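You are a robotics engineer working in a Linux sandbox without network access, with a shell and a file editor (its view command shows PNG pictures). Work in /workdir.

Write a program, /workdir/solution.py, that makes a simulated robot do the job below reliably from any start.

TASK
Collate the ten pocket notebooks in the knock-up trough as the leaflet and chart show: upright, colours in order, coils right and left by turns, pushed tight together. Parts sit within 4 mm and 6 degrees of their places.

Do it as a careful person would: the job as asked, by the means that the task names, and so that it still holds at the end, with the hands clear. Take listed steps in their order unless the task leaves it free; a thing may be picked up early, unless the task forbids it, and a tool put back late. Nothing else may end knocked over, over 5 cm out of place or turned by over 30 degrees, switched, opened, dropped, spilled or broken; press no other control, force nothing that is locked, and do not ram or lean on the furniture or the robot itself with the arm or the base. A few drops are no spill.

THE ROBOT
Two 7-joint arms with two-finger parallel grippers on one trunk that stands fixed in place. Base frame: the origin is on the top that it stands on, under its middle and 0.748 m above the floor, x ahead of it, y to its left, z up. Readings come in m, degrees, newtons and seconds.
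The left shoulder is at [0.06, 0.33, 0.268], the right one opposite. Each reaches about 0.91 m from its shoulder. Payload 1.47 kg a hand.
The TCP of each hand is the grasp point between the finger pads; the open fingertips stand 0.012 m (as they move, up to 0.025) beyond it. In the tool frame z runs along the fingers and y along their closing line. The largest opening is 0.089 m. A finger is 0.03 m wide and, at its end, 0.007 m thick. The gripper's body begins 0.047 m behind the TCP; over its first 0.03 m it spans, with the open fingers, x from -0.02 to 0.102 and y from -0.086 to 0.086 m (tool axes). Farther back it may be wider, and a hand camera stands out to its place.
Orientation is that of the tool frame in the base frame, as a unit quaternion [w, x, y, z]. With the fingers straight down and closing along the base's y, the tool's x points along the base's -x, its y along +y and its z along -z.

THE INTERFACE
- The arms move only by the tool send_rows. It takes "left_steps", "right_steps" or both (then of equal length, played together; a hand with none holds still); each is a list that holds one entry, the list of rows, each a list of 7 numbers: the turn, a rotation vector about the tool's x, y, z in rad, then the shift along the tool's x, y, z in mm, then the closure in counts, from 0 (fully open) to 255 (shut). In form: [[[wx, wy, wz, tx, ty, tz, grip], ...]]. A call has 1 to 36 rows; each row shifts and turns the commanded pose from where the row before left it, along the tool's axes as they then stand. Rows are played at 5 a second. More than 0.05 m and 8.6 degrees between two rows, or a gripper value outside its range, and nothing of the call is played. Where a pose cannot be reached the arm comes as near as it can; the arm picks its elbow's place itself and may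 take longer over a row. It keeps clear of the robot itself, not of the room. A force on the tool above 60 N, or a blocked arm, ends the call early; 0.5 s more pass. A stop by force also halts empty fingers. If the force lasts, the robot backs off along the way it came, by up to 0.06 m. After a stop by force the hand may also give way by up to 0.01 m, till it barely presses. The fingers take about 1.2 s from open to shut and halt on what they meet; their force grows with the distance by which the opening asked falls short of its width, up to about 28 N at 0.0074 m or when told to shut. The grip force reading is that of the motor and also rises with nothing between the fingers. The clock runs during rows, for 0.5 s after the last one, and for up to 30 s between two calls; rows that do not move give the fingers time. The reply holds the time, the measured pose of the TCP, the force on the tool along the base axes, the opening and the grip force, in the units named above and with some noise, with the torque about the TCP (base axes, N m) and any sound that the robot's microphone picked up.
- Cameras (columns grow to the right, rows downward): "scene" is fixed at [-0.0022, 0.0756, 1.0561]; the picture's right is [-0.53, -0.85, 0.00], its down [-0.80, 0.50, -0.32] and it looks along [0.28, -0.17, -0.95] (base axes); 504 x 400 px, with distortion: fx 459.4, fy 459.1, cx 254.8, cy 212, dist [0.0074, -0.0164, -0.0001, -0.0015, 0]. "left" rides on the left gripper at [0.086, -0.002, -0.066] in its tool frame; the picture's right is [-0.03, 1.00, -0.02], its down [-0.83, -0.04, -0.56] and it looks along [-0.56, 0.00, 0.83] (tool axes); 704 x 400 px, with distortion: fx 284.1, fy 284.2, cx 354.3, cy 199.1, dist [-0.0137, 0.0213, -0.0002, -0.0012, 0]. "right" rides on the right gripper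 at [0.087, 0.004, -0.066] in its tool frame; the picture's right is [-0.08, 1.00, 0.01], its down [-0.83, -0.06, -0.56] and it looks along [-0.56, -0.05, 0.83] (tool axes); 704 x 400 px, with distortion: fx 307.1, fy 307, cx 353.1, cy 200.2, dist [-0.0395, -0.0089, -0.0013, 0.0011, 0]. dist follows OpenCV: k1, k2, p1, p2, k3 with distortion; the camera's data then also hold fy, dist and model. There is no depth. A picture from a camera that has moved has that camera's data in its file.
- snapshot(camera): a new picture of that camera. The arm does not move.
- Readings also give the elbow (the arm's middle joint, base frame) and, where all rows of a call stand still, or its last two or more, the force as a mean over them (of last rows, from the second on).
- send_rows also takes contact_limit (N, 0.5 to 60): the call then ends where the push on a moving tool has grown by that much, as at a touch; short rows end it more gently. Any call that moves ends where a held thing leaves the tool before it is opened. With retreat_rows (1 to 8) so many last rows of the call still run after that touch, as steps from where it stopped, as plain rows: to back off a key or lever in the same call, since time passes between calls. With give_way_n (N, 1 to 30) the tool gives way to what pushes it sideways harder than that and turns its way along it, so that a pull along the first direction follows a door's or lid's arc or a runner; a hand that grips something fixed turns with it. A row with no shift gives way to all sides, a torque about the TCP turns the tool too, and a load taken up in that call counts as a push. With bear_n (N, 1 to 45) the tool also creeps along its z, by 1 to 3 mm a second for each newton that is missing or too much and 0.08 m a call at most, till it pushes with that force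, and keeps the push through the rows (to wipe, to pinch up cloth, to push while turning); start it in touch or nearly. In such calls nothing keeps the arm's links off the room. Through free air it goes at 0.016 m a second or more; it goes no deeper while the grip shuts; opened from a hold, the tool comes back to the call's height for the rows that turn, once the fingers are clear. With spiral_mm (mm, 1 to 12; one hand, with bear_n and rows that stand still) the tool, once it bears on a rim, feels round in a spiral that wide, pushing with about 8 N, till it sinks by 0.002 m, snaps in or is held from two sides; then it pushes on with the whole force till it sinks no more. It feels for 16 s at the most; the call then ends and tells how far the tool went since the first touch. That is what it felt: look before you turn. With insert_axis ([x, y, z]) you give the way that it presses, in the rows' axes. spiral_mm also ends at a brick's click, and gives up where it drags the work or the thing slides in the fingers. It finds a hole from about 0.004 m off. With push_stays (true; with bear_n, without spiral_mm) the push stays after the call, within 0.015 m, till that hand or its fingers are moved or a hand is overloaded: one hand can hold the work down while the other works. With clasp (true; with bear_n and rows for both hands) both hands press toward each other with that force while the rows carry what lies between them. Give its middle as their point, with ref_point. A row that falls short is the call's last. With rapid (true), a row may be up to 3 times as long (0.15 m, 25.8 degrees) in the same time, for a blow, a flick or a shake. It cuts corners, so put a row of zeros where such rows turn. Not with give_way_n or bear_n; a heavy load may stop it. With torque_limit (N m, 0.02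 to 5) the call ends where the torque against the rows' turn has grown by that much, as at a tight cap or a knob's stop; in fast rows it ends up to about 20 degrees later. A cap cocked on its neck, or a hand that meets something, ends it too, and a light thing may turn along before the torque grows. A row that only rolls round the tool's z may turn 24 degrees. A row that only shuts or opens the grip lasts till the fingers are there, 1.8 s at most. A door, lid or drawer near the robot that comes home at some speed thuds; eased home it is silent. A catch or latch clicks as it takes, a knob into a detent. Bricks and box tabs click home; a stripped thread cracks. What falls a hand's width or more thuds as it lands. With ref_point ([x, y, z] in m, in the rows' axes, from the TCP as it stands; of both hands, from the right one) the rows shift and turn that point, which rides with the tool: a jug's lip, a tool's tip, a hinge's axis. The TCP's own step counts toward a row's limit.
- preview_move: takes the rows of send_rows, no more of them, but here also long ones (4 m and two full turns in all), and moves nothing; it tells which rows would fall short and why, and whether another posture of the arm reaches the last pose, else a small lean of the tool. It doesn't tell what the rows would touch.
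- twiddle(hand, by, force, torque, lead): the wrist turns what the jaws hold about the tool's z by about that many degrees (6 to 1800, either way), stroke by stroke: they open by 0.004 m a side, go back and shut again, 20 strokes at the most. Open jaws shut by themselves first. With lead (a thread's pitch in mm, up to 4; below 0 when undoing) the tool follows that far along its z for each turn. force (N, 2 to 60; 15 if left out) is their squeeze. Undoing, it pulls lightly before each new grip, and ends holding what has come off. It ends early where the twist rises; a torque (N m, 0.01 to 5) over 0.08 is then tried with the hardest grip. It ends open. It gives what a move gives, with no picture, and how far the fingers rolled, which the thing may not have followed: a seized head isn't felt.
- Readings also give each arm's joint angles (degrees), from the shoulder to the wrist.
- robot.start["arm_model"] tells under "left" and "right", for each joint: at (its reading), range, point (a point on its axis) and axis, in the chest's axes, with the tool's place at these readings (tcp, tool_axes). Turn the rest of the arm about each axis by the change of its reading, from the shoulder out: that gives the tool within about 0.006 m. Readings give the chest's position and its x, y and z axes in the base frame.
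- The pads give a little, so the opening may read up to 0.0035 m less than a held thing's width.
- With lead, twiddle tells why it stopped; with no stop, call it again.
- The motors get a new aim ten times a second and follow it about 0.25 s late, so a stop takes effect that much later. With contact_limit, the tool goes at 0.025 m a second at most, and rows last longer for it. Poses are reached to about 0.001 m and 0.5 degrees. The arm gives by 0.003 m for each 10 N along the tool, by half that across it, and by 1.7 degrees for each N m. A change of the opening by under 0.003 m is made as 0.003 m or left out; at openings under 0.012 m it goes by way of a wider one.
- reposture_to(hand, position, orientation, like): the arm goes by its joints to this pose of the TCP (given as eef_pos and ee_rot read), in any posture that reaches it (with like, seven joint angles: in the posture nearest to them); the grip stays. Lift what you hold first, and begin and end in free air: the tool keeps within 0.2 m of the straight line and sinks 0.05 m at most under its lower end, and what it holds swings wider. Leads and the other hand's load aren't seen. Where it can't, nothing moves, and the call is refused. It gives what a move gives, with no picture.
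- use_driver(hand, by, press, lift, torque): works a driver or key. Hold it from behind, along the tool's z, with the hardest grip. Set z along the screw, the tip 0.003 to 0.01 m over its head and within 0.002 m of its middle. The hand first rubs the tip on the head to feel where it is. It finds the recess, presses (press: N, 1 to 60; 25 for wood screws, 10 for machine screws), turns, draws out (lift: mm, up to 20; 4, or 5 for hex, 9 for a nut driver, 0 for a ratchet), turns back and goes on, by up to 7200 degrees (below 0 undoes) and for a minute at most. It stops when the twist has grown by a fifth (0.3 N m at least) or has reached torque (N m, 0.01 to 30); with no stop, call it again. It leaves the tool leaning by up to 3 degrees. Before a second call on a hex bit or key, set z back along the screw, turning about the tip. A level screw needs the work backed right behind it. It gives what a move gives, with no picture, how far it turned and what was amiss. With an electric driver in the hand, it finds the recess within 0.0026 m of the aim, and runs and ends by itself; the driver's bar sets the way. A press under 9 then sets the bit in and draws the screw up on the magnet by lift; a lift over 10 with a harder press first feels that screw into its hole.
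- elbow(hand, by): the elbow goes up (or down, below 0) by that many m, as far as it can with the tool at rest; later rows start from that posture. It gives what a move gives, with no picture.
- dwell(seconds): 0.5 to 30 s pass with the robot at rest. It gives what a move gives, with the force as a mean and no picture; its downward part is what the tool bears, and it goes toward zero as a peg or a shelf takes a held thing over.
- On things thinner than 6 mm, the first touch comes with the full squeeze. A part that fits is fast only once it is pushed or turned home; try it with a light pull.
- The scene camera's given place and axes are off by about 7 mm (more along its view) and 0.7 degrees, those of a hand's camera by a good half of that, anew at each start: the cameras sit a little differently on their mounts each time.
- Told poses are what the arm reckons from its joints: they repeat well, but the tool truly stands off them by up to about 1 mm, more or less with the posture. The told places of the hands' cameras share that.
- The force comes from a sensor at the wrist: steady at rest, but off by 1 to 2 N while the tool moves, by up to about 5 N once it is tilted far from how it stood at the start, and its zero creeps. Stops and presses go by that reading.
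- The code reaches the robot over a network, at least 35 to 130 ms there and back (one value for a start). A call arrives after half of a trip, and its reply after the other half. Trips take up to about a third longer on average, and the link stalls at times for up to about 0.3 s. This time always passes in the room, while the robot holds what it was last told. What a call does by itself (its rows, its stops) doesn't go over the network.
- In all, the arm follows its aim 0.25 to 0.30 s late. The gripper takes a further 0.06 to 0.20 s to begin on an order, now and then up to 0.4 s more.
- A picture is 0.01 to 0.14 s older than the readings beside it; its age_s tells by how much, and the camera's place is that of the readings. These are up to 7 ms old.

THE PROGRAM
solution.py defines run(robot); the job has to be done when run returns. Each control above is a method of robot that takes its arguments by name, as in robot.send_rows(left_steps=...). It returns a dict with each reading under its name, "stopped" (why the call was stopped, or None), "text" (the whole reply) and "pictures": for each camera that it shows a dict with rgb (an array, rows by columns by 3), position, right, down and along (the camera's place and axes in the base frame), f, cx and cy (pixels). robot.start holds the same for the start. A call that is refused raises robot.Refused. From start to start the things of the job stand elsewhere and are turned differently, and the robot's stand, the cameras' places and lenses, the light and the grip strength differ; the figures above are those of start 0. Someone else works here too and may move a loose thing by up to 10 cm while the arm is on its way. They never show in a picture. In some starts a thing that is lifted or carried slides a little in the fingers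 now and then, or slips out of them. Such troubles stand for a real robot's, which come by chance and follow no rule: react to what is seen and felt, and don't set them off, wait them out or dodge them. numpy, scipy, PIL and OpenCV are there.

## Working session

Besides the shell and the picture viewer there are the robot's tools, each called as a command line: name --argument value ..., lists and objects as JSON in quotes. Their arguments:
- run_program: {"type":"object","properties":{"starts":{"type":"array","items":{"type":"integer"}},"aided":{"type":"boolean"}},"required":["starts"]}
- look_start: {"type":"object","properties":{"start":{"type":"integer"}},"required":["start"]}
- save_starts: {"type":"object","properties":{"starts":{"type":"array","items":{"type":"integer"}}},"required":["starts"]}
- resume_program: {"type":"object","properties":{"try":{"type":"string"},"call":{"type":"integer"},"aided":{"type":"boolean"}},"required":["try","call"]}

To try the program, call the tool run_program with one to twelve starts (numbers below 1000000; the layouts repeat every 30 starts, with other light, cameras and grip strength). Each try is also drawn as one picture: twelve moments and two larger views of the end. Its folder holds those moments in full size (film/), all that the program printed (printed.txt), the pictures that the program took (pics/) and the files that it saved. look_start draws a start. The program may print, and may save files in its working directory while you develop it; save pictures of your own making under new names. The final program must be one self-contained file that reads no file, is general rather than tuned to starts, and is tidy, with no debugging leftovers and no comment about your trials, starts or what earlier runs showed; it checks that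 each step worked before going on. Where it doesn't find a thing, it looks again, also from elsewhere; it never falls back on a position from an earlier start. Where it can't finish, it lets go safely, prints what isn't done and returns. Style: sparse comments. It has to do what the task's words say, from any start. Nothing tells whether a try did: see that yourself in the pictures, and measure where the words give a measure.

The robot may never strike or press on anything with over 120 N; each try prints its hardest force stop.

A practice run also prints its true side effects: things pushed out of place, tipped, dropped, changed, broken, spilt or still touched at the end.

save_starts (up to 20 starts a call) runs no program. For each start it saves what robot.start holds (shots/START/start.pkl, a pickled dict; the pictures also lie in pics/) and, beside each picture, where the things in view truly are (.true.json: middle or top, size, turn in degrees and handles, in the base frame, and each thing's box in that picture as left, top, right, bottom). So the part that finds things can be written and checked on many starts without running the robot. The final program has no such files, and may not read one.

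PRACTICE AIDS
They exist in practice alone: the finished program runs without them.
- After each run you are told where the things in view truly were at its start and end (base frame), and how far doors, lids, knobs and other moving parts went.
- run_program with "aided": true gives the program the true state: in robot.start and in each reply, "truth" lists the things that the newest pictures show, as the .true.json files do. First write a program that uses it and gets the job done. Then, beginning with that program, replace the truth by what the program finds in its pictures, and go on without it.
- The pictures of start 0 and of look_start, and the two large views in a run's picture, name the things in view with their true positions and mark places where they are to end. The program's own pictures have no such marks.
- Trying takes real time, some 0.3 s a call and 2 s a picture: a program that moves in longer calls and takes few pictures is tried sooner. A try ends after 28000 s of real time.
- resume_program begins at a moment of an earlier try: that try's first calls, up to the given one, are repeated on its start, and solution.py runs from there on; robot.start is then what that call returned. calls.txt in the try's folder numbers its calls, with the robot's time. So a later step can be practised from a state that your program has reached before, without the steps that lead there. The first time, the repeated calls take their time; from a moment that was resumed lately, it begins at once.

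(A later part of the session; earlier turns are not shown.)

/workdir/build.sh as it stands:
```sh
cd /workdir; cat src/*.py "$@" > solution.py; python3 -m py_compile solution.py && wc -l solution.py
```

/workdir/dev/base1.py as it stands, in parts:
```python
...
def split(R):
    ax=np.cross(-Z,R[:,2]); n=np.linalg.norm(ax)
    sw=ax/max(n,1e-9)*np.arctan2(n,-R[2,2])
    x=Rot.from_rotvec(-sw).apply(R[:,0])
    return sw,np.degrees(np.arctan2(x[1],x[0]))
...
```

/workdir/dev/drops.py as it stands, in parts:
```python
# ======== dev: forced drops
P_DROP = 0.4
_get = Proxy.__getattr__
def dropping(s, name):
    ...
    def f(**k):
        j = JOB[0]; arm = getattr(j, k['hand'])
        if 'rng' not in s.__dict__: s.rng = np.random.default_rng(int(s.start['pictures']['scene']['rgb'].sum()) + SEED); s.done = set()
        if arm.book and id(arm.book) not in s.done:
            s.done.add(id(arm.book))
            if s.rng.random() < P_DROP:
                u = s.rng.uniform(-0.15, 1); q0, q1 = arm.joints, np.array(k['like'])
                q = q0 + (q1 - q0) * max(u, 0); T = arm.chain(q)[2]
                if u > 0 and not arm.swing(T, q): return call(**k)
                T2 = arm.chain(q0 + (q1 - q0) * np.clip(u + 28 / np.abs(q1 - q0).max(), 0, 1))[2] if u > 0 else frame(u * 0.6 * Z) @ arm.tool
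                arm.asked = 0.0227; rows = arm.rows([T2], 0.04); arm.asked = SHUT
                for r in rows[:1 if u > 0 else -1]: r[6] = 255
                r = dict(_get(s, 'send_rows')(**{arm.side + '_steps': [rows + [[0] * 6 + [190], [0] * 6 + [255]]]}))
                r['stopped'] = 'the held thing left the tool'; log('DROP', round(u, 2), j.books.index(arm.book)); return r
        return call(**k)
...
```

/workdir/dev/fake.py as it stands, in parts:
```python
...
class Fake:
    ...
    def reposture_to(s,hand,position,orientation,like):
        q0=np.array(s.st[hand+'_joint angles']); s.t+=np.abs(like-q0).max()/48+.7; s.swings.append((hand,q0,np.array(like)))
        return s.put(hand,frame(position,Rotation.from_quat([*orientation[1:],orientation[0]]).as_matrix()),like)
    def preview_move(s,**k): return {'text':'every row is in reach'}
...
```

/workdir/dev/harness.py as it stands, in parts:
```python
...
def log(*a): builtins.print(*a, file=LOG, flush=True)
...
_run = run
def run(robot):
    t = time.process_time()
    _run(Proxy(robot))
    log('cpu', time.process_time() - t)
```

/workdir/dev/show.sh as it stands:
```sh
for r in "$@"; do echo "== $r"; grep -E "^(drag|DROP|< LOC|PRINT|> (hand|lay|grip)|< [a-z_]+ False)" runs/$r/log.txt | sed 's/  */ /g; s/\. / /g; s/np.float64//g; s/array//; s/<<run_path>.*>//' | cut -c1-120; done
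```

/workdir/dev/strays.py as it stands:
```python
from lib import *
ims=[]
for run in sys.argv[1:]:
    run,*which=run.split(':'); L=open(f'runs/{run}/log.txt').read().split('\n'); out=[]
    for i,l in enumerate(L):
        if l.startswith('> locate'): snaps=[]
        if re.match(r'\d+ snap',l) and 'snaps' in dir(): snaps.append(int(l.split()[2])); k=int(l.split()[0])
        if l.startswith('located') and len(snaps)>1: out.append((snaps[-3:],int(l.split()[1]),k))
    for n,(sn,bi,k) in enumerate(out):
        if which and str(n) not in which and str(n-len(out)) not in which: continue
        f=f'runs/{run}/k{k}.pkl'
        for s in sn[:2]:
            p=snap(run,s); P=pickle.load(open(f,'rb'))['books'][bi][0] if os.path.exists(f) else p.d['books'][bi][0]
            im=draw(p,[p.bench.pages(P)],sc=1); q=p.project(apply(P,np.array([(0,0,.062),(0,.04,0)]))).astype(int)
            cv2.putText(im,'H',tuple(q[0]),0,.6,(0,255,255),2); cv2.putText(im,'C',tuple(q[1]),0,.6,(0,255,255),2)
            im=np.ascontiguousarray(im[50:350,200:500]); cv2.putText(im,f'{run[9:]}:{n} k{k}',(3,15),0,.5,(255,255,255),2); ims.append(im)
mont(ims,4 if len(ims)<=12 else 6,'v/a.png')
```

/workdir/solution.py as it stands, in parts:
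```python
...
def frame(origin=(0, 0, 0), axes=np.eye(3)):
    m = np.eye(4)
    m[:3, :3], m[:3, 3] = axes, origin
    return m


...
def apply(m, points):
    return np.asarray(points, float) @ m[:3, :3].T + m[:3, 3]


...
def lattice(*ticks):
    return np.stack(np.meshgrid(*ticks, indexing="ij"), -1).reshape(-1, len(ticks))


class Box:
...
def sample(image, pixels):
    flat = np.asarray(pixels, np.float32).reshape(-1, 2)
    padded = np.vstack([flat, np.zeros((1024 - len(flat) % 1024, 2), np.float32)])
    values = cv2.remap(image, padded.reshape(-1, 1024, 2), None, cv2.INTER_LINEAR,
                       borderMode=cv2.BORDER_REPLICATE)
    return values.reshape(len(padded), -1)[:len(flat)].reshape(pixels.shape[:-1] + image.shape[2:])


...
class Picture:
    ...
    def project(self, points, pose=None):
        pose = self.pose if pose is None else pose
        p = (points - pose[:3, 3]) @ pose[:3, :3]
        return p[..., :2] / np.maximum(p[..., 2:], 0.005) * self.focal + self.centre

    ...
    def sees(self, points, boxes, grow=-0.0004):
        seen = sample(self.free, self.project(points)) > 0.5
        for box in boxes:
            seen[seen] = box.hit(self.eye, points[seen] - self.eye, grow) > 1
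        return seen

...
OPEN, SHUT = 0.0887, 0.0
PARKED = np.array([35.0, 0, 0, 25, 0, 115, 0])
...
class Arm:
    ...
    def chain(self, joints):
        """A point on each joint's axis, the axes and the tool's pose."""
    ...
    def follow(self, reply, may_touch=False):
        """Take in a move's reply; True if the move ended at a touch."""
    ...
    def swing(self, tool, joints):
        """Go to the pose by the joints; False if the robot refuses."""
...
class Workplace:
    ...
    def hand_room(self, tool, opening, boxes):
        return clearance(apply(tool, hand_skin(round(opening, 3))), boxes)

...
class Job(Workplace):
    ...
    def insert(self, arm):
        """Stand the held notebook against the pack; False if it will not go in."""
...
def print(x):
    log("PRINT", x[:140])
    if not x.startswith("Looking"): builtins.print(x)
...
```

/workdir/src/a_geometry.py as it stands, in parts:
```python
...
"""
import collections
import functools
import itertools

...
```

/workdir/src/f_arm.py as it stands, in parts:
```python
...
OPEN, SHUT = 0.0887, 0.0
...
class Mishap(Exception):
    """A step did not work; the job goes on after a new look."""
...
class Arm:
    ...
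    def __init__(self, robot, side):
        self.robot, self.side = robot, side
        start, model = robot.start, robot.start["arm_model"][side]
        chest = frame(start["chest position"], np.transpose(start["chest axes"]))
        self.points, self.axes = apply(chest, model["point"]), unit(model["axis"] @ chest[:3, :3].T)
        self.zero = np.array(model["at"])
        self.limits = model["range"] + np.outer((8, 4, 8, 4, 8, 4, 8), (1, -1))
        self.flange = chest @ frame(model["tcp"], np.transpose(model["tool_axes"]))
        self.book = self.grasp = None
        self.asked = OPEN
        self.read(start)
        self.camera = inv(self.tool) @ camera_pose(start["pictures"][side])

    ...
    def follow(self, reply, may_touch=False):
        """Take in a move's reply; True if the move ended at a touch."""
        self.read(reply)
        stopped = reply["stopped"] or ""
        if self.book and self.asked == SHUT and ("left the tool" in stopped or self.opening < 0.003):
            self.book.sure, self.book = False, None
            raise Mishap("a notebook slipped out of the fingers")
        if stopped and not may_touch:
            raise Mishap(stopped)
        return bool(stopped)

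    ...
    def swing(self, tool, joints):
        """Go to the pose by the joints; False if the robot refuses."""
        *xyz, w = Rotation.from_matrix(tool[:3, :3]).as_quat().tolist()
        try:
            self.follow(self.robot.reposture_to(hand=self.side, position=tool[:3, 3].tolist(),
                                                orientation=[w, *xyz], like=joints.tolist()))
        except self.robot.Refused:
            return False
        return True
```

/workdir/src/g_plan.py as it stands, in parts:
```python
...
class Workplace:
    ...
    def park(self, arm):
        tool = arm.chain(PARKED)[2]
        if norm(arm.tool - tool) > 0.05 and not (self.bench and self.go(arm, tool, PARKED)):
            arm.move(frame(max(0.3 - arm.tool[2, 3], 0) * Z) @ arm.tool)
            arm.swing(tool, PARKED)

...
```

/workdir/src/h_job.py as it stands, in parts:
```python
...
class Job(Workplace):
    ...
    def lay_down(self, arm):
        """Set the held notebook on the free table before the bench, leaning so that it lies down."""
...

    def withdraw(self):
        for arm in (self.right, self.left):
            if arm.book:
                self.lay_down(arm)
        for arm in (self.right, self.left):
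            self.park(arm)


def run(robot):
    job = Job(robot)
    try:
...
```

```bash
cd /workdir && sh dev/show.sh 018_start13; python3 dev/strays.py 018_start13
```

```text
== 018_start13
< pick False cpu 2
drag False [-28.5 106.3 0 ]
< LOC [146 -42 47.] n [-0.9 0.1 0.5] head [ 0.5 -0 0.9] err (([ 1.1, -0.6, -0.1]), 31, 31)
< pick False cpu 2
drag False [ -0 -30 0.]
< LOC [146 -42 47.] n [-0.9 0.1 0.5] head [ 0.5 -0 0.9] err (([ 1.1, -0.6, -0 ]), 31, 31)
< pick False cpu 2
drag False [ -0 -30 0.]
< LOC [146 -42 47.] n [-0.9 0.1 0.5] head [ 0.5 -0 0.9] err (([ 1 , -0.6, 0 ]), 31, 31)
< pick False cpu 2
drag False [ -0 -30 0.]
< LOC [146 -68 46.] n [-0.8 0 0.6] head [ 0.6 -0.1 0.8] err (([ 0.4, -0.5, -0.2]), 38, 37)
< pick False cpu 2
drag False [ -0 -30 0.]
< LOC [143 -88 44.] n [ 0.8 -0 -0.6] head [ 0.6 -0 0.8] err (([ 1.6, 2.7, -0.3]), 38, 38)
> grip 163 right ((5.0), (0.086))
< insert False cpu 0
> hand_over 168 right 
> grip 173 left ((4.7), (0.009))
< insert False cpu 0
> hand_over 179 left 
> grip 233 right ((0.0), (0.009))
< LOC [51 2 79.] n [ 0.9 0 -0.3] head [ 0.3 -0 0.9] err (([ 1 , 0.6, -1.3]), 20, 20)
> grip 256 right ((0.0), (0.009))
< LOC [51 1 80.] n [-0.9 -0 0.3] head [ 0.3 -0 0.9] err (([ 0.5, 0.7, -0.6]), 20, 20)
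PRINT ok
```

```bash
cd /workdir && c(){ sed 's/  */ /g; s/\. / /g; s/np.float64//g; s/reposture_to//; s/it found no way there; nothing moved//' | cut -c1-170; }; grep "^find" runs/018_start13/log.txt | c; grep -m2 -A2 "^drag" runs/018_start13/log.txt | tail -2| c;  awk '$1>179 && $1<233' runs/018_start13/log.txt | c | awk 'NR<=12 || NR>50'
```

```text
find 3 1.0 3.95 [-2.5 1.5 0.8 -1.1]
find 6 0.99 9.84 [ 5.8 -6.3 -1.5 2 ]
find 3 0.99 5.45 [-0.4 1.1 4 -3.6]
find 6 0.99 11.38 [ 7.9 -7.2 -1.4 2.8]
find 3 0.98 5.53 [ 4.1 -3.7 -0.6 1.2]
find 6 0.99 11.44 [ 8 -7.2 -1.5 2.8]
find 3 0.99 5.91 [ 0.5 -4.4 -0.4 -0.3]
find 3 0.96 5.59 [ 0.5 -4.7 -0.9 1.5]
find 1 1.0 2.46 [-1.3 -1.4 -0.5 0.7]
find 1 1.0 2.2 [ 1.8 -1.5 -0.3 0.5]
93 send_r r 238.3 [136 7 99.] [ 37 5 4 138 -45 24 88.] F [0.3, 0.1, 0.1] o 0.0 
94 send_r r 240.5 [136 -22 100.] [ 35 1 3 143 -46 22 86.] F [0.5, 0.0, 0.1] o 0.0 
180 repost l 493.1 [-41 42 356.] [ 13 -32 -0 154 84 91 150.] F [-0.1, -0.5, -0.6] o 0.0088 
181  left [ 13 -31 0 154 84 91 -137.] REFUSED 
182  left [ 13 -31 0 154 84 91 -137.] REFUSED 
183  left [ 35 0 0 25 0 115 0.] REFUSED 
184  left [ 13 -8 0 157 87 96 -163.] REFUSED 
185  left [ 13 -25 0 155 89 97 -144.] REFUSED 
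186 repost l 495.7 [-41 42 455.] [ 14 -38 -1 145 84 93 165.] F [-0.2, -0.5, -0.5] o 0.0088 
187  left [ 13 -8 0 157 87 96 -163.] REFUSED 
188 repost l 497.6 [-40 42 456.] [ 14 -38 -1 145 84 93 165.] F [-0.3, -0.5, -0.6] o 0.0088 
189  left [ 13 -25 0 155 89 97 -144.] REFUSED 
190 repost l 498.7 [-41 42 456.] [ 14 -38 -1 145 84 93 165.] F [-0.2, -0.5, -0.7] o 0.0088 
191 repost l 500.0 [-41 36 351.] [ 14 -25 -0 155 88 96 150.] F [-0.2, -0.4, -0.1] o 0.0088 
231 send_r r 524.4 [ 57 -108 755.] [ 40 1 -6 24 1 116 -0.] F [-0.1, -0.1, 0.3] o 0.0224 
232 repost r 528.1 [ -1 -139 389.] [-27 -57 0 165 80 107 56.] F [1.0, -0.6, 0.0] o 0.0224 
```

```bash
cd /workdir && python3 dev/strays.py 018_start13:3:4
```

```text
(no output)
```

View /workdir/v/a.png

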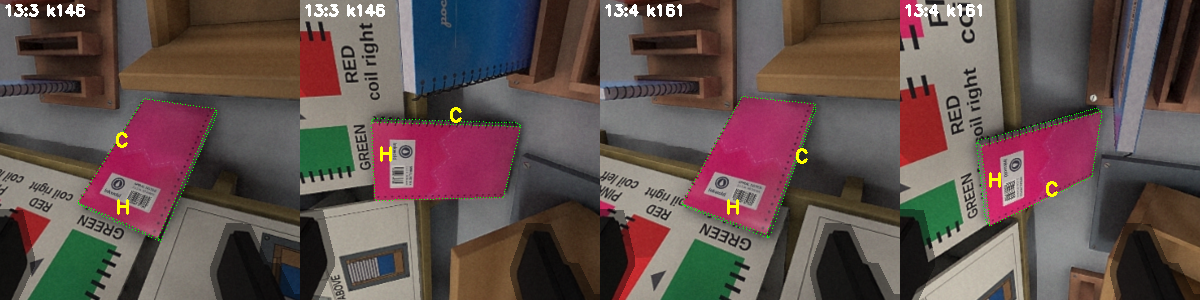

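```bash
cd /workdir && cat > /tmp/e.py <<'E'
import sys; sys.path.insert(0,'/workdir/dev'); from ed import sub
sub('b','Box("boards", pose, (0.155, 0.4), (-0.44, 0.44), (0.04, 0.075))','Box("boards", pose, (0.166, 0.4), (-0.43, 0.43), (0.052, 0.064), padding=0.012)')
sub('e',('            band, contrast, weight','        return total'),'''            spots = lattice([4 * np.sign(square)], np.arange(-14, 13), (20, 56, 33, 37, 41, 46, 47.5, 49))
            points = apply(pose, spots * self.bench.mm)
            seen = picture.sees(points, self.boxes, 0.001).reshape(-1, 8).all(1)
            if seen.mean() > 0.5:
                rgb = sample(picture.rgb, picture.project(points)).reshape(-1, 8, 3)[seen].mean(0)
                plain, *bands = map(np.mean, np.split(rgb.min(1) / rgb.max(1), (2, 5)))
                label, title = np.clip((bands - plain) / (1.1 - plain) / (0.35, 0.1), 0, 1)
                total += square ** 2 * (5 * label - 2.5 if square > 0 else 2 * min(title, 1 - label) - 1)
''')
sub('h','''                room = self.hand_room(tool, SHUT, body)
                if room < 0.006:
                    yield tool
                    break
                tool = frame((room - 0.004) * ahead) @ tool
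''','''                tool = frame((self.hand_room(tool, SHUT, body) - 0.005) * ahead) @ tool
            if self.hand_room(frame(0.011 * ahead) @ tool, SHUT, body) < -0.002:
                yield tool
''')
sub('f',('    def swing(self',None),'''    def swing(self, tool, joints, halvings=2):
        """Go to the pose by the joints, in parts if the robot refuses the whole; False if it refuses those."""
        *xyz, w = Rotation.from_matrix(tool[:3, :3]).as_quat().tolist()
        try:
            self.follow(self.robot.reposture_to(hand=self.side, position=tool[:3, 3].tolist(),
                                                orientation=[w, *xyz], like=joints.tolist()))
        except self.robot.Refused:
            midway = (self.joints + joints) / 2
            return (halvings > 0 and self.swing(self.chain(midway)[2], midway, halvings - 1)
                    and self.swing(tool, joints, halvings - 1))
        return True


''')
E
python3 /tmp/e.py; python3 dev/mkresume.py 018_start13:179; cat >> solution.py <<'E'
def _t(j):
    a=j.left; q=np.array([13,-32,0,154,84,91,150.]); a.swing(a.chain(q)[2],q); q=np.array([13,-31,0,154,84,91,-137.]); print(str(a.swing(a.chain(q)[2],q)))
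    print(j.robot.preview_move(left_steps=[[[0,0,-.4,0,0,0,255]]*5])['text'][:400]);print(j.robot.preview_move(left_steps=[[[0,0,.4,0,0,0,255]]*5])['text'][:400])
    print(str(a.swing(a.chain(PARKED)[2],PARKED)))
Job.collate=_t
E
```

```text
1419 solution.py
```

resume_program --try "018_start13" --call 179 --aided true

```text
start 13: the program ran to its end; ended at 506 s after 9 calls; force stops 0; side effects: ten pink is still touched; picture: runs/019_start13/film.png
truly, at the start (base frame, m): pocket notebook middle [0.323, 0.181, 0.076], turned -97.0 degrees; pocket notebook middle [0.366, 0.175, 0.076], turned -97.0 degrees; pocket notebook middle [0.409, 0.17, 0.076], turned -97.0 degrees; pocket notebook middle [0.237, 0.192, 0.076], turned -97.0 degrees; pocket notebook middle [0.186, -0.205, 0.076], turned -97.0 degrees; pocket notebook middle [0.229, -0.21, 0.076], turned -97.0 degrees; pocket notebook middle [0.272, -0.216, 0.076], turned -97.0 degrees; pocket notebook middle [0.315, -0.222, 0.076], turned -97.0 degrees; pocket notebook middle [0.28, 0.186, 0.076], turned -97.0 degrees; pocket notebook middle [0.358, -0.227, 0.076], turned -97.0 degrees; leaflet middle [0.591, 0.141, 0.214], turned -97.0 degrees; collating chart middle [0.539, -0.281, 0.21], turned -98.0 degrees
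truly, at the end (base frame, m): pocket notebook middle [0.286, 0.111, 0.051], turned -145.0 degrees; pocket notebook middle [0.366, 0.175, 0.076], turned -97.0 degrees; pocket notebook middle [0.409, 0.17, 0.076], turned -97.0 degrees; pocket notebook middle [0.237, 0.192, 0.076], turned -97.0 degrees; pocket notebook middle [0.186, -0.205, 0.076], turned -97.0 degrees; pocket notebook middle [0.229, -0.21, 0.076], turned -97.0 degrees; pocket notebook middle [0.272, -0.216, 0.076], turned -97.0 degrees; pocket notebook middle [0.392, 0.098, 0.762], turned -33.0 degrees; pocket notebook middle [0.28, 0.186, 0.076], turned -97.0 degrees; pocket notebook middle [0.358, -0.227, 0.076], turned -97.0 degrees
True
every row is in reach
every row is in reach
True
ok
```

```bash
cd /workdir && c(){ sed 's/  */ /g; s/\. / /g; s/np.float64//g; s/reposture_to//; s/it found no way there; nothing moved//; s/ F .*//' | cut -c1-170; }; grep -v -E "PRINT|preview" runs/019_start13/log.txt | c
```

```text
180 repost l 492.2 [-40 42 359.] [ 13 -32 -0 154 84 91 150.]
181  left [ 13 -31 0 154 84 91 -137.] REFUSED 
182 repost l 496.7 [-39 42 357.] [ 14 -31 -1 154 84 90 7.]
183 repost l 500.4 [-38 42 355.] [ 14 -31 -1 154 84 90 -137.]
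186  left [ 35 0 0 25 0 115 0.] REFUSED 
187 repost l 502.9 [ 6 48 547.] [ 25 -15 -0 89 42 103 -68.]
188 repost l 505.5 [ 22 155 755.] [ 32 -1 2 26 0 114 -0.]
```

```bash
cd /workdir && cat > /tmp/e.py <<'E'
import sys; sys.path.insert(0,'/workdir/dev'); from ed import sub
sub('f','''            raise Mishap(stopped)
''','''            self.bumps += 1
            raise (Mishap if self.bumps < 3 else Stuck)(stopped)
''','''        self.asked = OPEN
''','''        self.asked, self.bumps = OPEN, 0
''')
sub('a','import collections\n','import collections\nimport contextlib\n')
sub('h',('    def withdraw(','def run('),'''    def withdraw(self):
        for arm in sorted((self.right, self.left), key=lambda arm: arm.book is not None):
            with contextlib.suppress(Mishap, Stuck):
                if arm.book:
                    self.lay_down(arm)
            with contextlib.suppress(Mishap, Stuck):
                self.park(arm)


''')
sub('dev/drops.py','P_DROP = 0.4','P_DROP = 0.6','uniform(-0.15, 1)','uniform(-0.03, 1)')
E
python3 /tmp/e.py; sh build.sh dev/harness.py dev/drops.py
cat > dev/sum.py <<'E'
import sys,glob,re
for f in sorted(glob.glob(f'runs/{sys.argv[1]}*/log.txt')):
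    o=''
    for l in open(f):
        if l.startswith('DROP'): o+=f' D@{k}:'
        elif re.match(r'\d+ ',l):
            k=l.split()[0]
            if 'held thing left' in l: o+=f'(slip@{k})'
            if 'passed its' in l or 'blocked' in l: o+=f'(BUMP@{k})'
        elif l.startswith('drag'): o+='d' if 'True' in l else 'p'
        elif l.startswith('> grip'): o+='W' if re.search(r'0\.0[78]\d?\)\)',l) else 'g'
        elif l.startswith('> hand'): o+='H'
        elif l.startswith('< hand_over False'): o+='!'
        elif l.startswith('> lay'): o+=f'L@{k}'
        elif l.startswith('placed'): o+=f'[{l.split()[1]}]'
        elif l.startswith('push'): o+='T'
        elif 'not be taken' in l: o+=f'(miss@{k})'
        elif l.startswith('PRINT Not') or l.startswith('PRINT Stuck'): o+=f' STUCK@{k}'
        elif l.startswith('cpu'): o+=' cpu'+l.split()[1].split('.')[0]
    print(f.split('/')[1],o[:420])
E
```

```text
1431 solution.py
```

run_program --starts '[1,2,4,6,7,8,12,14,25,37]' --aided true

```text
start 1: the program ran to its end; ended at 1211 s after 536 calls; force stops 0; side effects: ten green was dropped, not set down; picture: runs/020_start1/film.png
truly, at the start (base frame, m): pocket notebook middle [0.378, 0.217, 0.061], turned -96.0 degrees; pocket notebook middle [0.415, 0.212, 0.061], turned -96.0 degrees; pocket notebook middle [0.452, 0.208, 0.061], turned -96.0 degrees; pocket notebook middle [0.304, 0.225, 0.061], turned -96.0 degrees; pocket notebook middle [0.26, -0.173, 0.061], turned -96.0 degrees; pocket notebook middle [0.297, -0.177, 0.061], turned -96.0 degrees; pocket notebook middle [0.334, -0.181, 0.061], turned -96.0 degrees; pocket notebook middle [0.372, -0.185, 0.061], turned -96.0 degrees; pocket notebook middle [0.341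, 0.221, 0.061], turned -96.0 degrees; pocket notebook middle [0.409, -0.189, 0.061], turned -96.0 degrees; collating chart middle [0.594, -0.23, 0.195], turned -95.0 degrees; leaflet middle [0.643, 0.182, 0.206], turned -96.0 degrees
truly, at the end (base frame, m): pocket notebook middle [0.378, 0.217, 0.061], turned -96.0 degrees; pocket notebook middle [0.415, 0.212, 0.061], turned -96.0 degrees; pocket notebook middle [0.454, 0.114, -0.002], turned 88.0 degrees; pocket notebook middle [0.304, 0.225, 0.061], turned -96.0 degrees; pocket notebook middle [0.37, 0.016, 0.082], turned 84.0 degrees; pocket notebook middle [0.384, 0.014, 0.077], turned 84.0 degrees; pocket notebook middle [0.391, 0.014, 0.074], turned -96.0 degrees; pocket notebook middle [0.398, 0.012, 0.072], turned 84.0 degrees; pocket notebook middle [0.341, 0.221, 0.061], turned -96.0 degrees; pocket notebook middle [0.377, 0.017, 0.08], turned -96.0 degrees
Not done: the next notebook cannot be grasped; 5 of 10 notebooks are in the pack.

start 2: the program ran to its end; ended at 456 s after 159 calls; force stops 0; side effects: none; picture: runs/020_start2/film.png
truly, at the start (base frame, m): pocket notebook middle [0.35, 0.139, 0.062], turned -97.0 degrees; pocket notebook middle [0.388, 0.135, 0.062], turned -97.0 degrees; pocket notebook middle [0.426, 0.13, 0.062], turned -97.0 degrees; pocket notebook middle [0.275, 0.148, 0.062], turned -97.0 degrees; pocket notebook middle [0.226, -0.249, 0.062], turned -97.0 degrees; pocket notebook middle [0.264, -0.253, 0.062], turned -97.0 degrees; pocket notebook middle [0.301, -0.258, 0.062], turned -97.0 degrees; pocket notebook middle [0.339, -0.262, 0.062], turned -97.0 degrees; pocket notebook middle [0.313, 0.144, 0.062], turned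 -97.0 degrees; pocket notebook middle [0.377, -0.267, 0.062], turned -97.0 degrees; collating chart middle [0.564, -0.315, 0.204], turned -97.0 degrees; leaflet middle [0.615, 0.099, 0.203], turned -95.0 degrees
truly, at the end (base frame, m): pocket notebook middle [0.424, 0.03, 0.003], turned 101.0 degrees; pocket notebook middle [0.388, 0.135, 0.062], turned -97.0 degrees; pocket notebook middle [0.426, 0.13, 0.062], turned -97.0 degrees; pocket notebook middle [0.275, 0.148, 0.062], turned -97.0 degrees; pocket notebook middle [0.226, -0.249, 0.062], turned -97.0 degrees; pocket notebook middle [0.264, -0.253, 0.062], turned -97.0 degrees; pocket notebook middle [0.301, -0.258, 0.062], turned -97.0 degrees; pocket notebook middle [0.432, -0.154, -0.002], turned -44.0 degrees; pocket notebook middle [0.313, 0.144, 0.062], turned -97.0 degrees; pocket notebook middle [0.378, -0.267, 0.062], turned -97.0 degrees
Not done: the next notebook cannot be grasped; 0 of 10 notebooks are in the pack.

start 4: the program ran to its end; ended at 1556 s after 716 calls; force stops 0; side effects: ten blue was dropped, not set down; picture: runs/020_start4/film.png
truly, at the start (base frame, m): pocket notebook middle [0.208, 0.153, 0.071], turned -77.0 degrees; pocket notebook middle [0.247, 0.162, 0.071], turned -77.0 degrees; pocket notebook middle [0.285, 0.171, 0.071], turned -77.0 degrees; pocket notebook middle [0.13, 0.135, 0.071], turned -77.0 degrees; pocket notebook middle [0.219, -0.255, 0.071], turned -77.0 degrees; pocket notebook middle [0.258, -0.246, 0.071], turned -77.0 degrees; pocket notebook middle [0.297, -0.237, 0.071], turned -77.0 degrees; pocket notebook middle [0.336, -0.228, 0.071], turned -77.0 degrees; pocket notebook middle [0.169, 0.144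, 0.071], turned -77.0 degrees; pocket notebook middle [0.375, -0.219, 0.071], turned -77.0 degrees; leaflet middle [0.467, 0.209, 0.2], turned -78.0 degrees; collating chart middle [0.563, -0.202, 0.211], turned -77.0 degrees
truly, at the end (base frame, m): pocket notebook middle [0.208, 0.153, 0.071], turned -77.0 degrees; pocket notebook middle [0.242, 0.162, 0.071], turned -77.0 degrees; pocket notebook middle [0.281, -0.035, 0.089], turned 103.0 degrees; pocket notebook middle [0.13, 0.135, 0.071], turned -77.0 degrees; pocket notebook middle [0.342, -0.117, 0.01], turned 103.0 degrees; pocket notebook middle [0.074, -0.133, 0.003], turned -141.0 degrees; pocket notebook middle [0.289, -0.033, 0.086], turned -77.0 degrees; pocket notebook middle [0.296, -0.031, 0.083], turned 103.0 degrees; pocket notebook middle [0.169, 0.144, 0.071], turned -77.0 degrees; pocket notebook middle [0.274, -0.038, 0.092], turned -77.0 degrees
Not done: the next notebook cannot be grasped; 4 of 10 notebooks are in the pack.

start 6: the program ran to its end; ended at 1178 s after 628 calls; force stops 0; side effects: ten pink was dropped, not set down; picture: runs/020_start6/film.png
truly, at the start (base frame, m): pocket notebook middle [0.334, 0.151, 0.064], turned -98.0 degrees; pocket notebook middle [0.374, 0.145, 0.064], turned -98.0 degrees; pocket notebook middle [0.415, 0.139, 0.064], turned -98.0 degrees; pocket notebook middle [0.252, 0.162, 0.064], turned -98.0 degrees; pocket notebook middle [0.197, -0.234, 0.064], turned -98.0 degrees; pocket notebook middle [0.238, -0.24, 0.064], turned -98.0 degrees; pocket notebook middle [0.278, -0.245, 0.064], turned -98.0 degrees; pocket notebook middle [0.319, -0.251, 0.064], turned -98.0 degrees; pocket notebook middle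 [0.293, 0.156, 0.064], turned -98.0 degrees; pocket notebook middle [0.36, -0.257, 0.064], turned -98.0 degrees; collating chart middle [0.54, -0.307, 0.204], turned -98.0 degrees; leaflet middle [0.6, 0.1, 0.192], turned -101.0 degrees
truly, at the end (base frame, m): pocket notebook middle [0.353, -0.055, 0.076], turned 82.0 degrees; pocket notebook middle [0.306, -0.048, 0.093], turned 82.0 degrees; pocket notebook middle [0.314, -0.048, 0.09], turned -98.0 degrees; pocket notebook middle [0.252, 0.162, 0.064], turned -98.0 degrees; pocket notebook middle [0.322, -0.05, 0.088], turned 82.0 degrees; pocket notebook middle [0.337, -0.051, 0.082], turned 82.0 degrees; pocket notebook middle [0.345, -0.053, 0.079], turned -98.0 degrees; pocket notebook middle [0.402, -0.112, 0.002], turned 171.0 degrees; pocket notebook middle [0.293, 0.156, 0.064], turned -98.0 degrees; pocket notebook middle [0.329, -0.052, 0.085], turned -98.0 degrees
Not done: the next notebook cannot be grasped; 7 of 10 notebooks are in the pack.

start 7: the program ran to its end; ended at 657 s after 254 calls; force stops 0; side effects: ten green was dropped, not set down; picture: runs/020_start7/film.png
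truly, at the start (base frame, m): pocket notebook middle [0.23, 0.181, 0.071], turned -76.0 degrees; pocket notebook middle [0.269, 0.191, 0.071], turned -76.0 degrees; pocket notebook middle [0.307, 0.201, 0.071], turned -76.0 degrees; pocket notebook middle [0.154, 0.162, 0.071], turned -76.0 degrees; pocket notebook middle [0.254, -0.226, 0.071], turned -76.0 degrees; pocket notebook middle [0.292, -0.216, 0.071], turned -76.0 degrees; pocket notebook middle [0.33, -0.206, 0.071], turned -76.0 degrees; pocket notebook middle [0.368, -0.196, 0.071], turned -76.0 degrees; pocket notebook middle [0.192, 0.171, 0.071], turned -76.0 degrees; pocket notebook middle [0.407, -0.186, 0.071], turned -76.0 degrees; leaflet middle [0.493, 0.244, 0.213], turned -76.0 degrees; collating chart middle [0.595, -0.155, 0.198], turned -76.0 degrees
truly, at the end (base frame, m): pocket notebook middle [0.23, 0.181, 0.071], turned -76.0 degrees; pocket notebook middle [0.269, 0.191, 0.071], turned -76.0 degrees; pocket notebook middle [0.229, 0.09, 0.009], turned -79.0 degrees; pocket notebook middle [0.154, 0.162, 0.071], turned -76.0 degrees; pocket notebook middle [0.254, -0.226, 0.071], turned -76.0 degrees; pocket notebook middle [0.407, -0.066, 0.01], turned 69.0 degrees; pocket notebook middle [0.318, -0.001, 0.085], turned -76.0 degrees; pocket notebook middle [0.326, -0.002, 0.083], turned 104.0 degrees; pocket notebook middle [0.192, 0.171, 0.071], turned -76.0 degrees; pocket notebook middle [0.407, -0.186, 0.071], turned -76.0 degrees
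Not done: the next notebook cannot be grasped; 2 of 10 notebooks are in the pack.

start 8: the program ran to its end; ended at 1048 s after 449 calls; force stops 0; side effects: ten blue was dropped, not set down; picture: runs/020_start8/film.png
truly, at the start (base frame, m): pocket notebook middle [0.317, 0.049, 0.065], turned -94.0 degrees; pocket notebook middle [0.358, 0.046, 0.065], turned -94.0 degrees; pocket notebook middle [0.399, 0.043, 0.065], turned -94.0 degrees; pocket notebook middle [0.235, 0.054, 0.065], turned -94.0 degrees; pocket notebook middle [0.21, -0.345, 0.065], turned -94.0 degrees; pocket notebook middle [0.251, -0.348, 0.065], turned -94.0 degrees; pocket notebook middle [0.292, -0.351, 0.065], turned -94.0 degrees; pocket notebook middle [0.332, -0.353, 0.065], turned -94.0 degrees; pocket notebook middle [0.276, 0.051, 0.065], turned -94.0 degrees; pocket notebook middle [0.373, -0.356, 0.065], turned -94.0 degrees; collating chart middle [0.567, -0.384, 0.193], turned -94.0 degrees; leaflet middle [0.583, 0.027, 0.202], turned -94.0 degrees
truly, at the end (base frame, m): pocket notebook middle [0.317, 0.049, 0.065], turned -94.0 degrees; pocket notebook middle [0.342, -0.154, 0.08], turned -94.0 degrees; pocket notebook middle [0.311, -0.152, 0.091], turned -94.0 degrees; pocket notebook middle [0.235, 0.054, 0.065], turned -94.0 degrees; pocket notebook middle [0.319, -0.153, 0.088], turned 86.0 degrees; pocket notebook middle [0.335, -0.153, 0.082], turned 86.0 degrees; pocket notebook middle [0.385, -0.251, 0.002], turned -93.0 degrees; pocket notebook middle [0.35, -0.155, 0.077], turned 86.0 degrees; pocket notebook middle [0.276, 0.051, 0.065], turned -94.0 degrees; pocket notebook middle [0.327, -0.151, 0.085], turned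 -94.0 degrees
Not done: the next notebook cannot be grasped; 6 of 10 notebooks are in the pack.

start 12: the program ran to its end; ended at 772 s after 426 calls; force stops 0; side effects: ten green was dropped, not set down; picture: runs/020_start12/film.png
truly, at the start (base frame, m): pocket notebook middle [0.296, 0.076, 0.069], turned -96.0 degrees; pocket notebook middle [0.335, 0.072, 0.069], turned -96.0 degrees; pocket notebook middle [0.375, 0.068, 0.069], turned -96.0 degrees; pocket notebook middle [0.217, 0.084, 0.069], turned -96.0 degrees; pocket notebook middle [0.178, -0.314, 0.069], turned -96.0 degrees; pocket notebook middle [0.217, -0.318, 0.069], turned -96.0 degrees; pocket notebook middle [0.257, -0.322, 0.069], turned -96.0 degrees; pocket notebook middle [0.296, -0.326, 0.069], turned -96.0 degrees; pocket notebook middle [0.256, 0.08, 0.069], turned -96.0 degrees; pocket notebook middle [0.336, -0.33, 0.069], turned -96.0 degrees; leaflet middle [0.564, 0.045, 0.216], turned -96.0 degrees; collating chart middle [0.523, -0.373, 0.202], turned -96.0 degrees
truly, at the end (base frame, m): pocket notebook middle [0.296, 0.076, 0.069], turned -96.0 degrees; pocket notebook middle [0.335, 0.072, 0.069], turned -96.0 degrees; pocket notebook middle [0.387, -0.101, 0.009], turned -95.0 degrees; pocket notebook middle [0.217, 0.084, 0.069], turned -96.0 degrees; pocket notebook middle [0.295, -0.125, 0.092], turned 84.0 degrees; pocket notebook middle [0.31, -0.125, 0.086], turned 84.0 degrees; pocket notebook middle [0.317, -0.128, 0.084], turned -96.0 degrees; pocket notebook middle [0.324, -0.128, 0.081], turned 84.0 degrees; pocket notebook middle [0.256, 0.08, 0.069], turned -96.0 degrees; pocket notebook middle [0.302, -0.125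, 0.089], turned -96.0 degrees
Not done: the next notebook cannot be grasped; 5 of 10 notebooks are in the pack.

start 14: the program ran to its end; ended at 685 s after 310 calls; force stops 0; side effects: none; picture: runs/020_start14/film.png
truly, at the start (base frame, m): pocket notebook middle [0.163, 0.182, 0.07], turned -58.0 degrees; pocket notebook middle [0.197, 0.203, 0.07], turned -58.0 degrees; pocket notebook middle [0.231, 0.224, 0.07], turned -58.0 degrees; pocket notebook middle [0.095, 0.139, 0.07], turned -58.0 degrees; pocket notebook middle [0.306, -0.2, 0.07], turned -58.0 degrees; pocket notebook middle [0.34, -0.179, 0.07], turned -58.0 degrees; pocket notebook middle [0.374, -0.158, 0.07], turned -58.0 degrees; pocket notebook middle [0.408, -0.137, 0.07], turned -58.0 degrees; pocket notebook middle [0.129, 0.161, 0.07], turned -58.0 degrees; pocket notebook middle [0.442, -0.116, 0.07], turned -58.0 degrees; leaflet middle [0.396, 0.32, 0.215], turned -58.0 degrees; collating chart middle [0.617, -0.037, 0.204], turned -58.0 degrees
truly, at the end (base frame, m): pocket notebook middle [0.163, 0.182, 0.07], turned -58.0 degrees; pocket notebook middle [0.197, 0.203, 0.07], turned -58.0 degrees; pocket notebook middle [0.311, 0.144, 0.009], turned -49.0 degrees; pocket notebook middle [0.095, 0.139, 0.07], turned -58.0 degrees; pocket notebook middle [0.284, 0.021, 0.093], turned 122.0 degrees; pocket notebook middle [0.298, 0.028, 0.087], turned 122.0 degrees; pocket notebook middle [0.304, 0.032, 0.085], turned -58.0 degrees; pocket notebook middle [0.31, 0.037, 0.082], turned 122.0 degrees; pocket notebook middle [0.129, 0.161, 0.07], turned -58.0 degrees; pocket notebook middle [0.29, 0.026, 0.09], turned -58.0 degrees
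Not done: the next notebook cannot be grasped; 5 of 10 notebooks are in the pack.

start 25: the program ran to its end; ended at 1135 s after 568 calls; force stops 0; side effects: none; picture: runs/020_start25/film.png
truly, at the start (base frame, m): pocket notebook middle [0.144, 0.161, 0.069], turned -54.0 degrees; pocket notebook middle [0.176, 0.184, 0.069], turned -54.0 degrees; pocket notebook middle [0.208, 0.208, 0.069], turned -54.0 degrees; pocket notebook middle [0.08, 0.113, 0.069], turned -54.0 degrees; pocket notebook middle [0.317, -0.209, 0.069], turned -54.0 degrees; pocket notebook middle [0.349, -0.185, 0.069], turned -54.0 degrees; pocket notebook middle [0.381, -0.162, 0.069], turned -54.0 degrees; pocket notebook middle [0.414, -0.138, 0.069], turned -54.0 degrees; pocket notebook middle [0.112, 0.137, 0.069], turned -54.0 degrees; pocket notebook middle [0.446, -0.114, 0.069], turned -54.0 degrees; leaflet middle [0.367, 0.315, 0.203], turned -53.0 degrees; collating chart middle [0.606, -0.02, 0.202], turned -52.0 degrees
truly, at the end (base frame, m): pocket notebook middle [0.257, 0.118, 0.007], turned -56.0 degrees; pocket notebook middle [0.263, -0.001, 0.097], turned 127.0 degrees; pocket notebook middle [0.269, 0.005, 0.094], turned -54.0 degrees; pocket notebook middle [0.08, 0.113, 0.069], turned -54.0 degrees; pocket notebook middle [0.276, 0.008, 0.091], turned 126.0 degrees; pocket notebook middle [0.288, 0.017, 0.086], turned 126.0 degrees; pocket notebook middle [0.293, 0.023, 0.083], turned -54.0 degrees; pocket notebook middle [0.3, 0.027, 0.08], turned 126.0 degrees; pocket notebook middle [0.112, 0.137, 0.069], turned -54.0 degrees; pocket notebook middle [0.282, 0.012, 0.089], turned -54.0 degrees
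Not done: the next notebook cannot be grasped; 7 of 10 notebooks are in the pack.

start 37: the program ran to its end; ended at 832 s after 357 calls; force stops 0; side effects: ten purple was dropped, not set down; picture: runs/020_start37/film.png
truly, at the start (base frame, m): pocket notebook middle [0.23, 0.181, 0.071], turned -76.0 degrees; pocket notebook middle [0.269, 0.191, 0.071], turned -76.0 degrees; pocket notebook middle [0.307, 0.201, 0.071], turned -76.0 degrees; pocket notebook middle [0.154, 0.162, 0.071], turned -76.0 degrees; pocket notebook middle [0.254, -0.226, 0.071], turned -76.0 degrees; pocket notebook middle [0.292, -0.216, 0.071], turned -76.0 degrees; pocket notebook middle [0.33, -0.206, 0.071], turned -76.0 degrees; pocket notebook middle [0.368, -0.196, 0.071], turned -76.0 degrees; pocket notebook middle [0.192, 0.171, 0.071], turned -76.0 degrees; pocket notebook middle [0.407, -0.186, 0.071], turned -76.0 degrees; leaflet middle [0.493, 0.244, 0.213], turned -76.0 degrees; collating chart middle [0.595, -0.155, 0.198], turned -76.0 degrees
truly, at the end (base frame, m): pocket notebook middle [0.327, 0.001, 0.082], turned 104.0 degrees; pocket notebook middle [0.273, 0.192, 0.071], turned -76.0 degrees; pocket notebook middle [0.307, 0.201, 0.071], turned -76.0 degrees; pocket notebook middle [0.154, 0.162, 0.071], turned -76.0 degrees; pocket notebook middle [0.393, -0.088, 0.009], turned 102.0 degrees; pocket notebook middle [0.313, -0.005, 0.088], turned 104.0 degrees; pocket notebook middle [0.32, -0.002, 0.085], turned -76.0 degrees; pocket notebook middle [0.389, -0.005, 0.011], turned 105.0 degrees; pocket notebook middle [0.192, 0.171, 0.071], turned -76.0 degrees; pocket notebook middle [0.305, -0.007, 0.09], turned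 -75.0 degrees
Not done: a notebook that slipped away was not found; 4 of 10 notebooks are in the pack.
```

```bash
cd /workdir && python3 dev/sum.py 020
```

```text
020_start1 g D@26:g[0]g[1]g D@91:g[2]g D@135:g[3]Tg D@184:WH(slip@206)WH(slip@238)WHg[4]g D@293:ddWH(slip@357)ddddddd STUCK@535 cpu298
020_start12 g D@26:gHg[0]g[1]Tg D@120:WHgHg(BUMP@172)[2]g D@196:g[3]g D@243:g[4]g D@409: STUCK@424 cpu139
020_start14 g D@25:g[0]g D@62:g[1]g[2]g[3]g D@152:g[4]g D@194:ddddd STUCK@308 cpu158
020_start2 g D@26:ddg D@91:dd STUCK@158 cpu239
020_start25 g[0]g D@45:g[1]g D@89:g[2]g D@203:g[3]g(slip@257)ddWHg[4]g[5]g D@377:g[6]g D@431:ddddddddd STUCK@565 cpu205
020_start37 g D@26:g D@57:g[0]g[1]g D@128:dWHg[2]g D@250:WHg[3]g D@305: STUCK@356 cpu254
020_start4 g[0]g[1]g D@64:gH!L@94dddddddddg D@372:WHgHg[2]g D@439:[3]g D@462:ddddddddd STUCK@715 cpu333
020_start6 g D@26:g[0]g D@71:g[1]g[2]g[3]g[4]g D@181:g[5]Tg(miss@227)g D@245:WHg[6]dddddddpd STUCK@627 cpu245
020_start7 g D@26:g[0]g[1]Tg D@114:g D@150:dddd STUCK@253 cpu224
020_start8 g D@26:g[0]g D@70:g D@95:g[1]g[2]g D@163:[3]g D@189:g[4]g D@237:g[5]ddddddddd STUCK@448 cpu262
```

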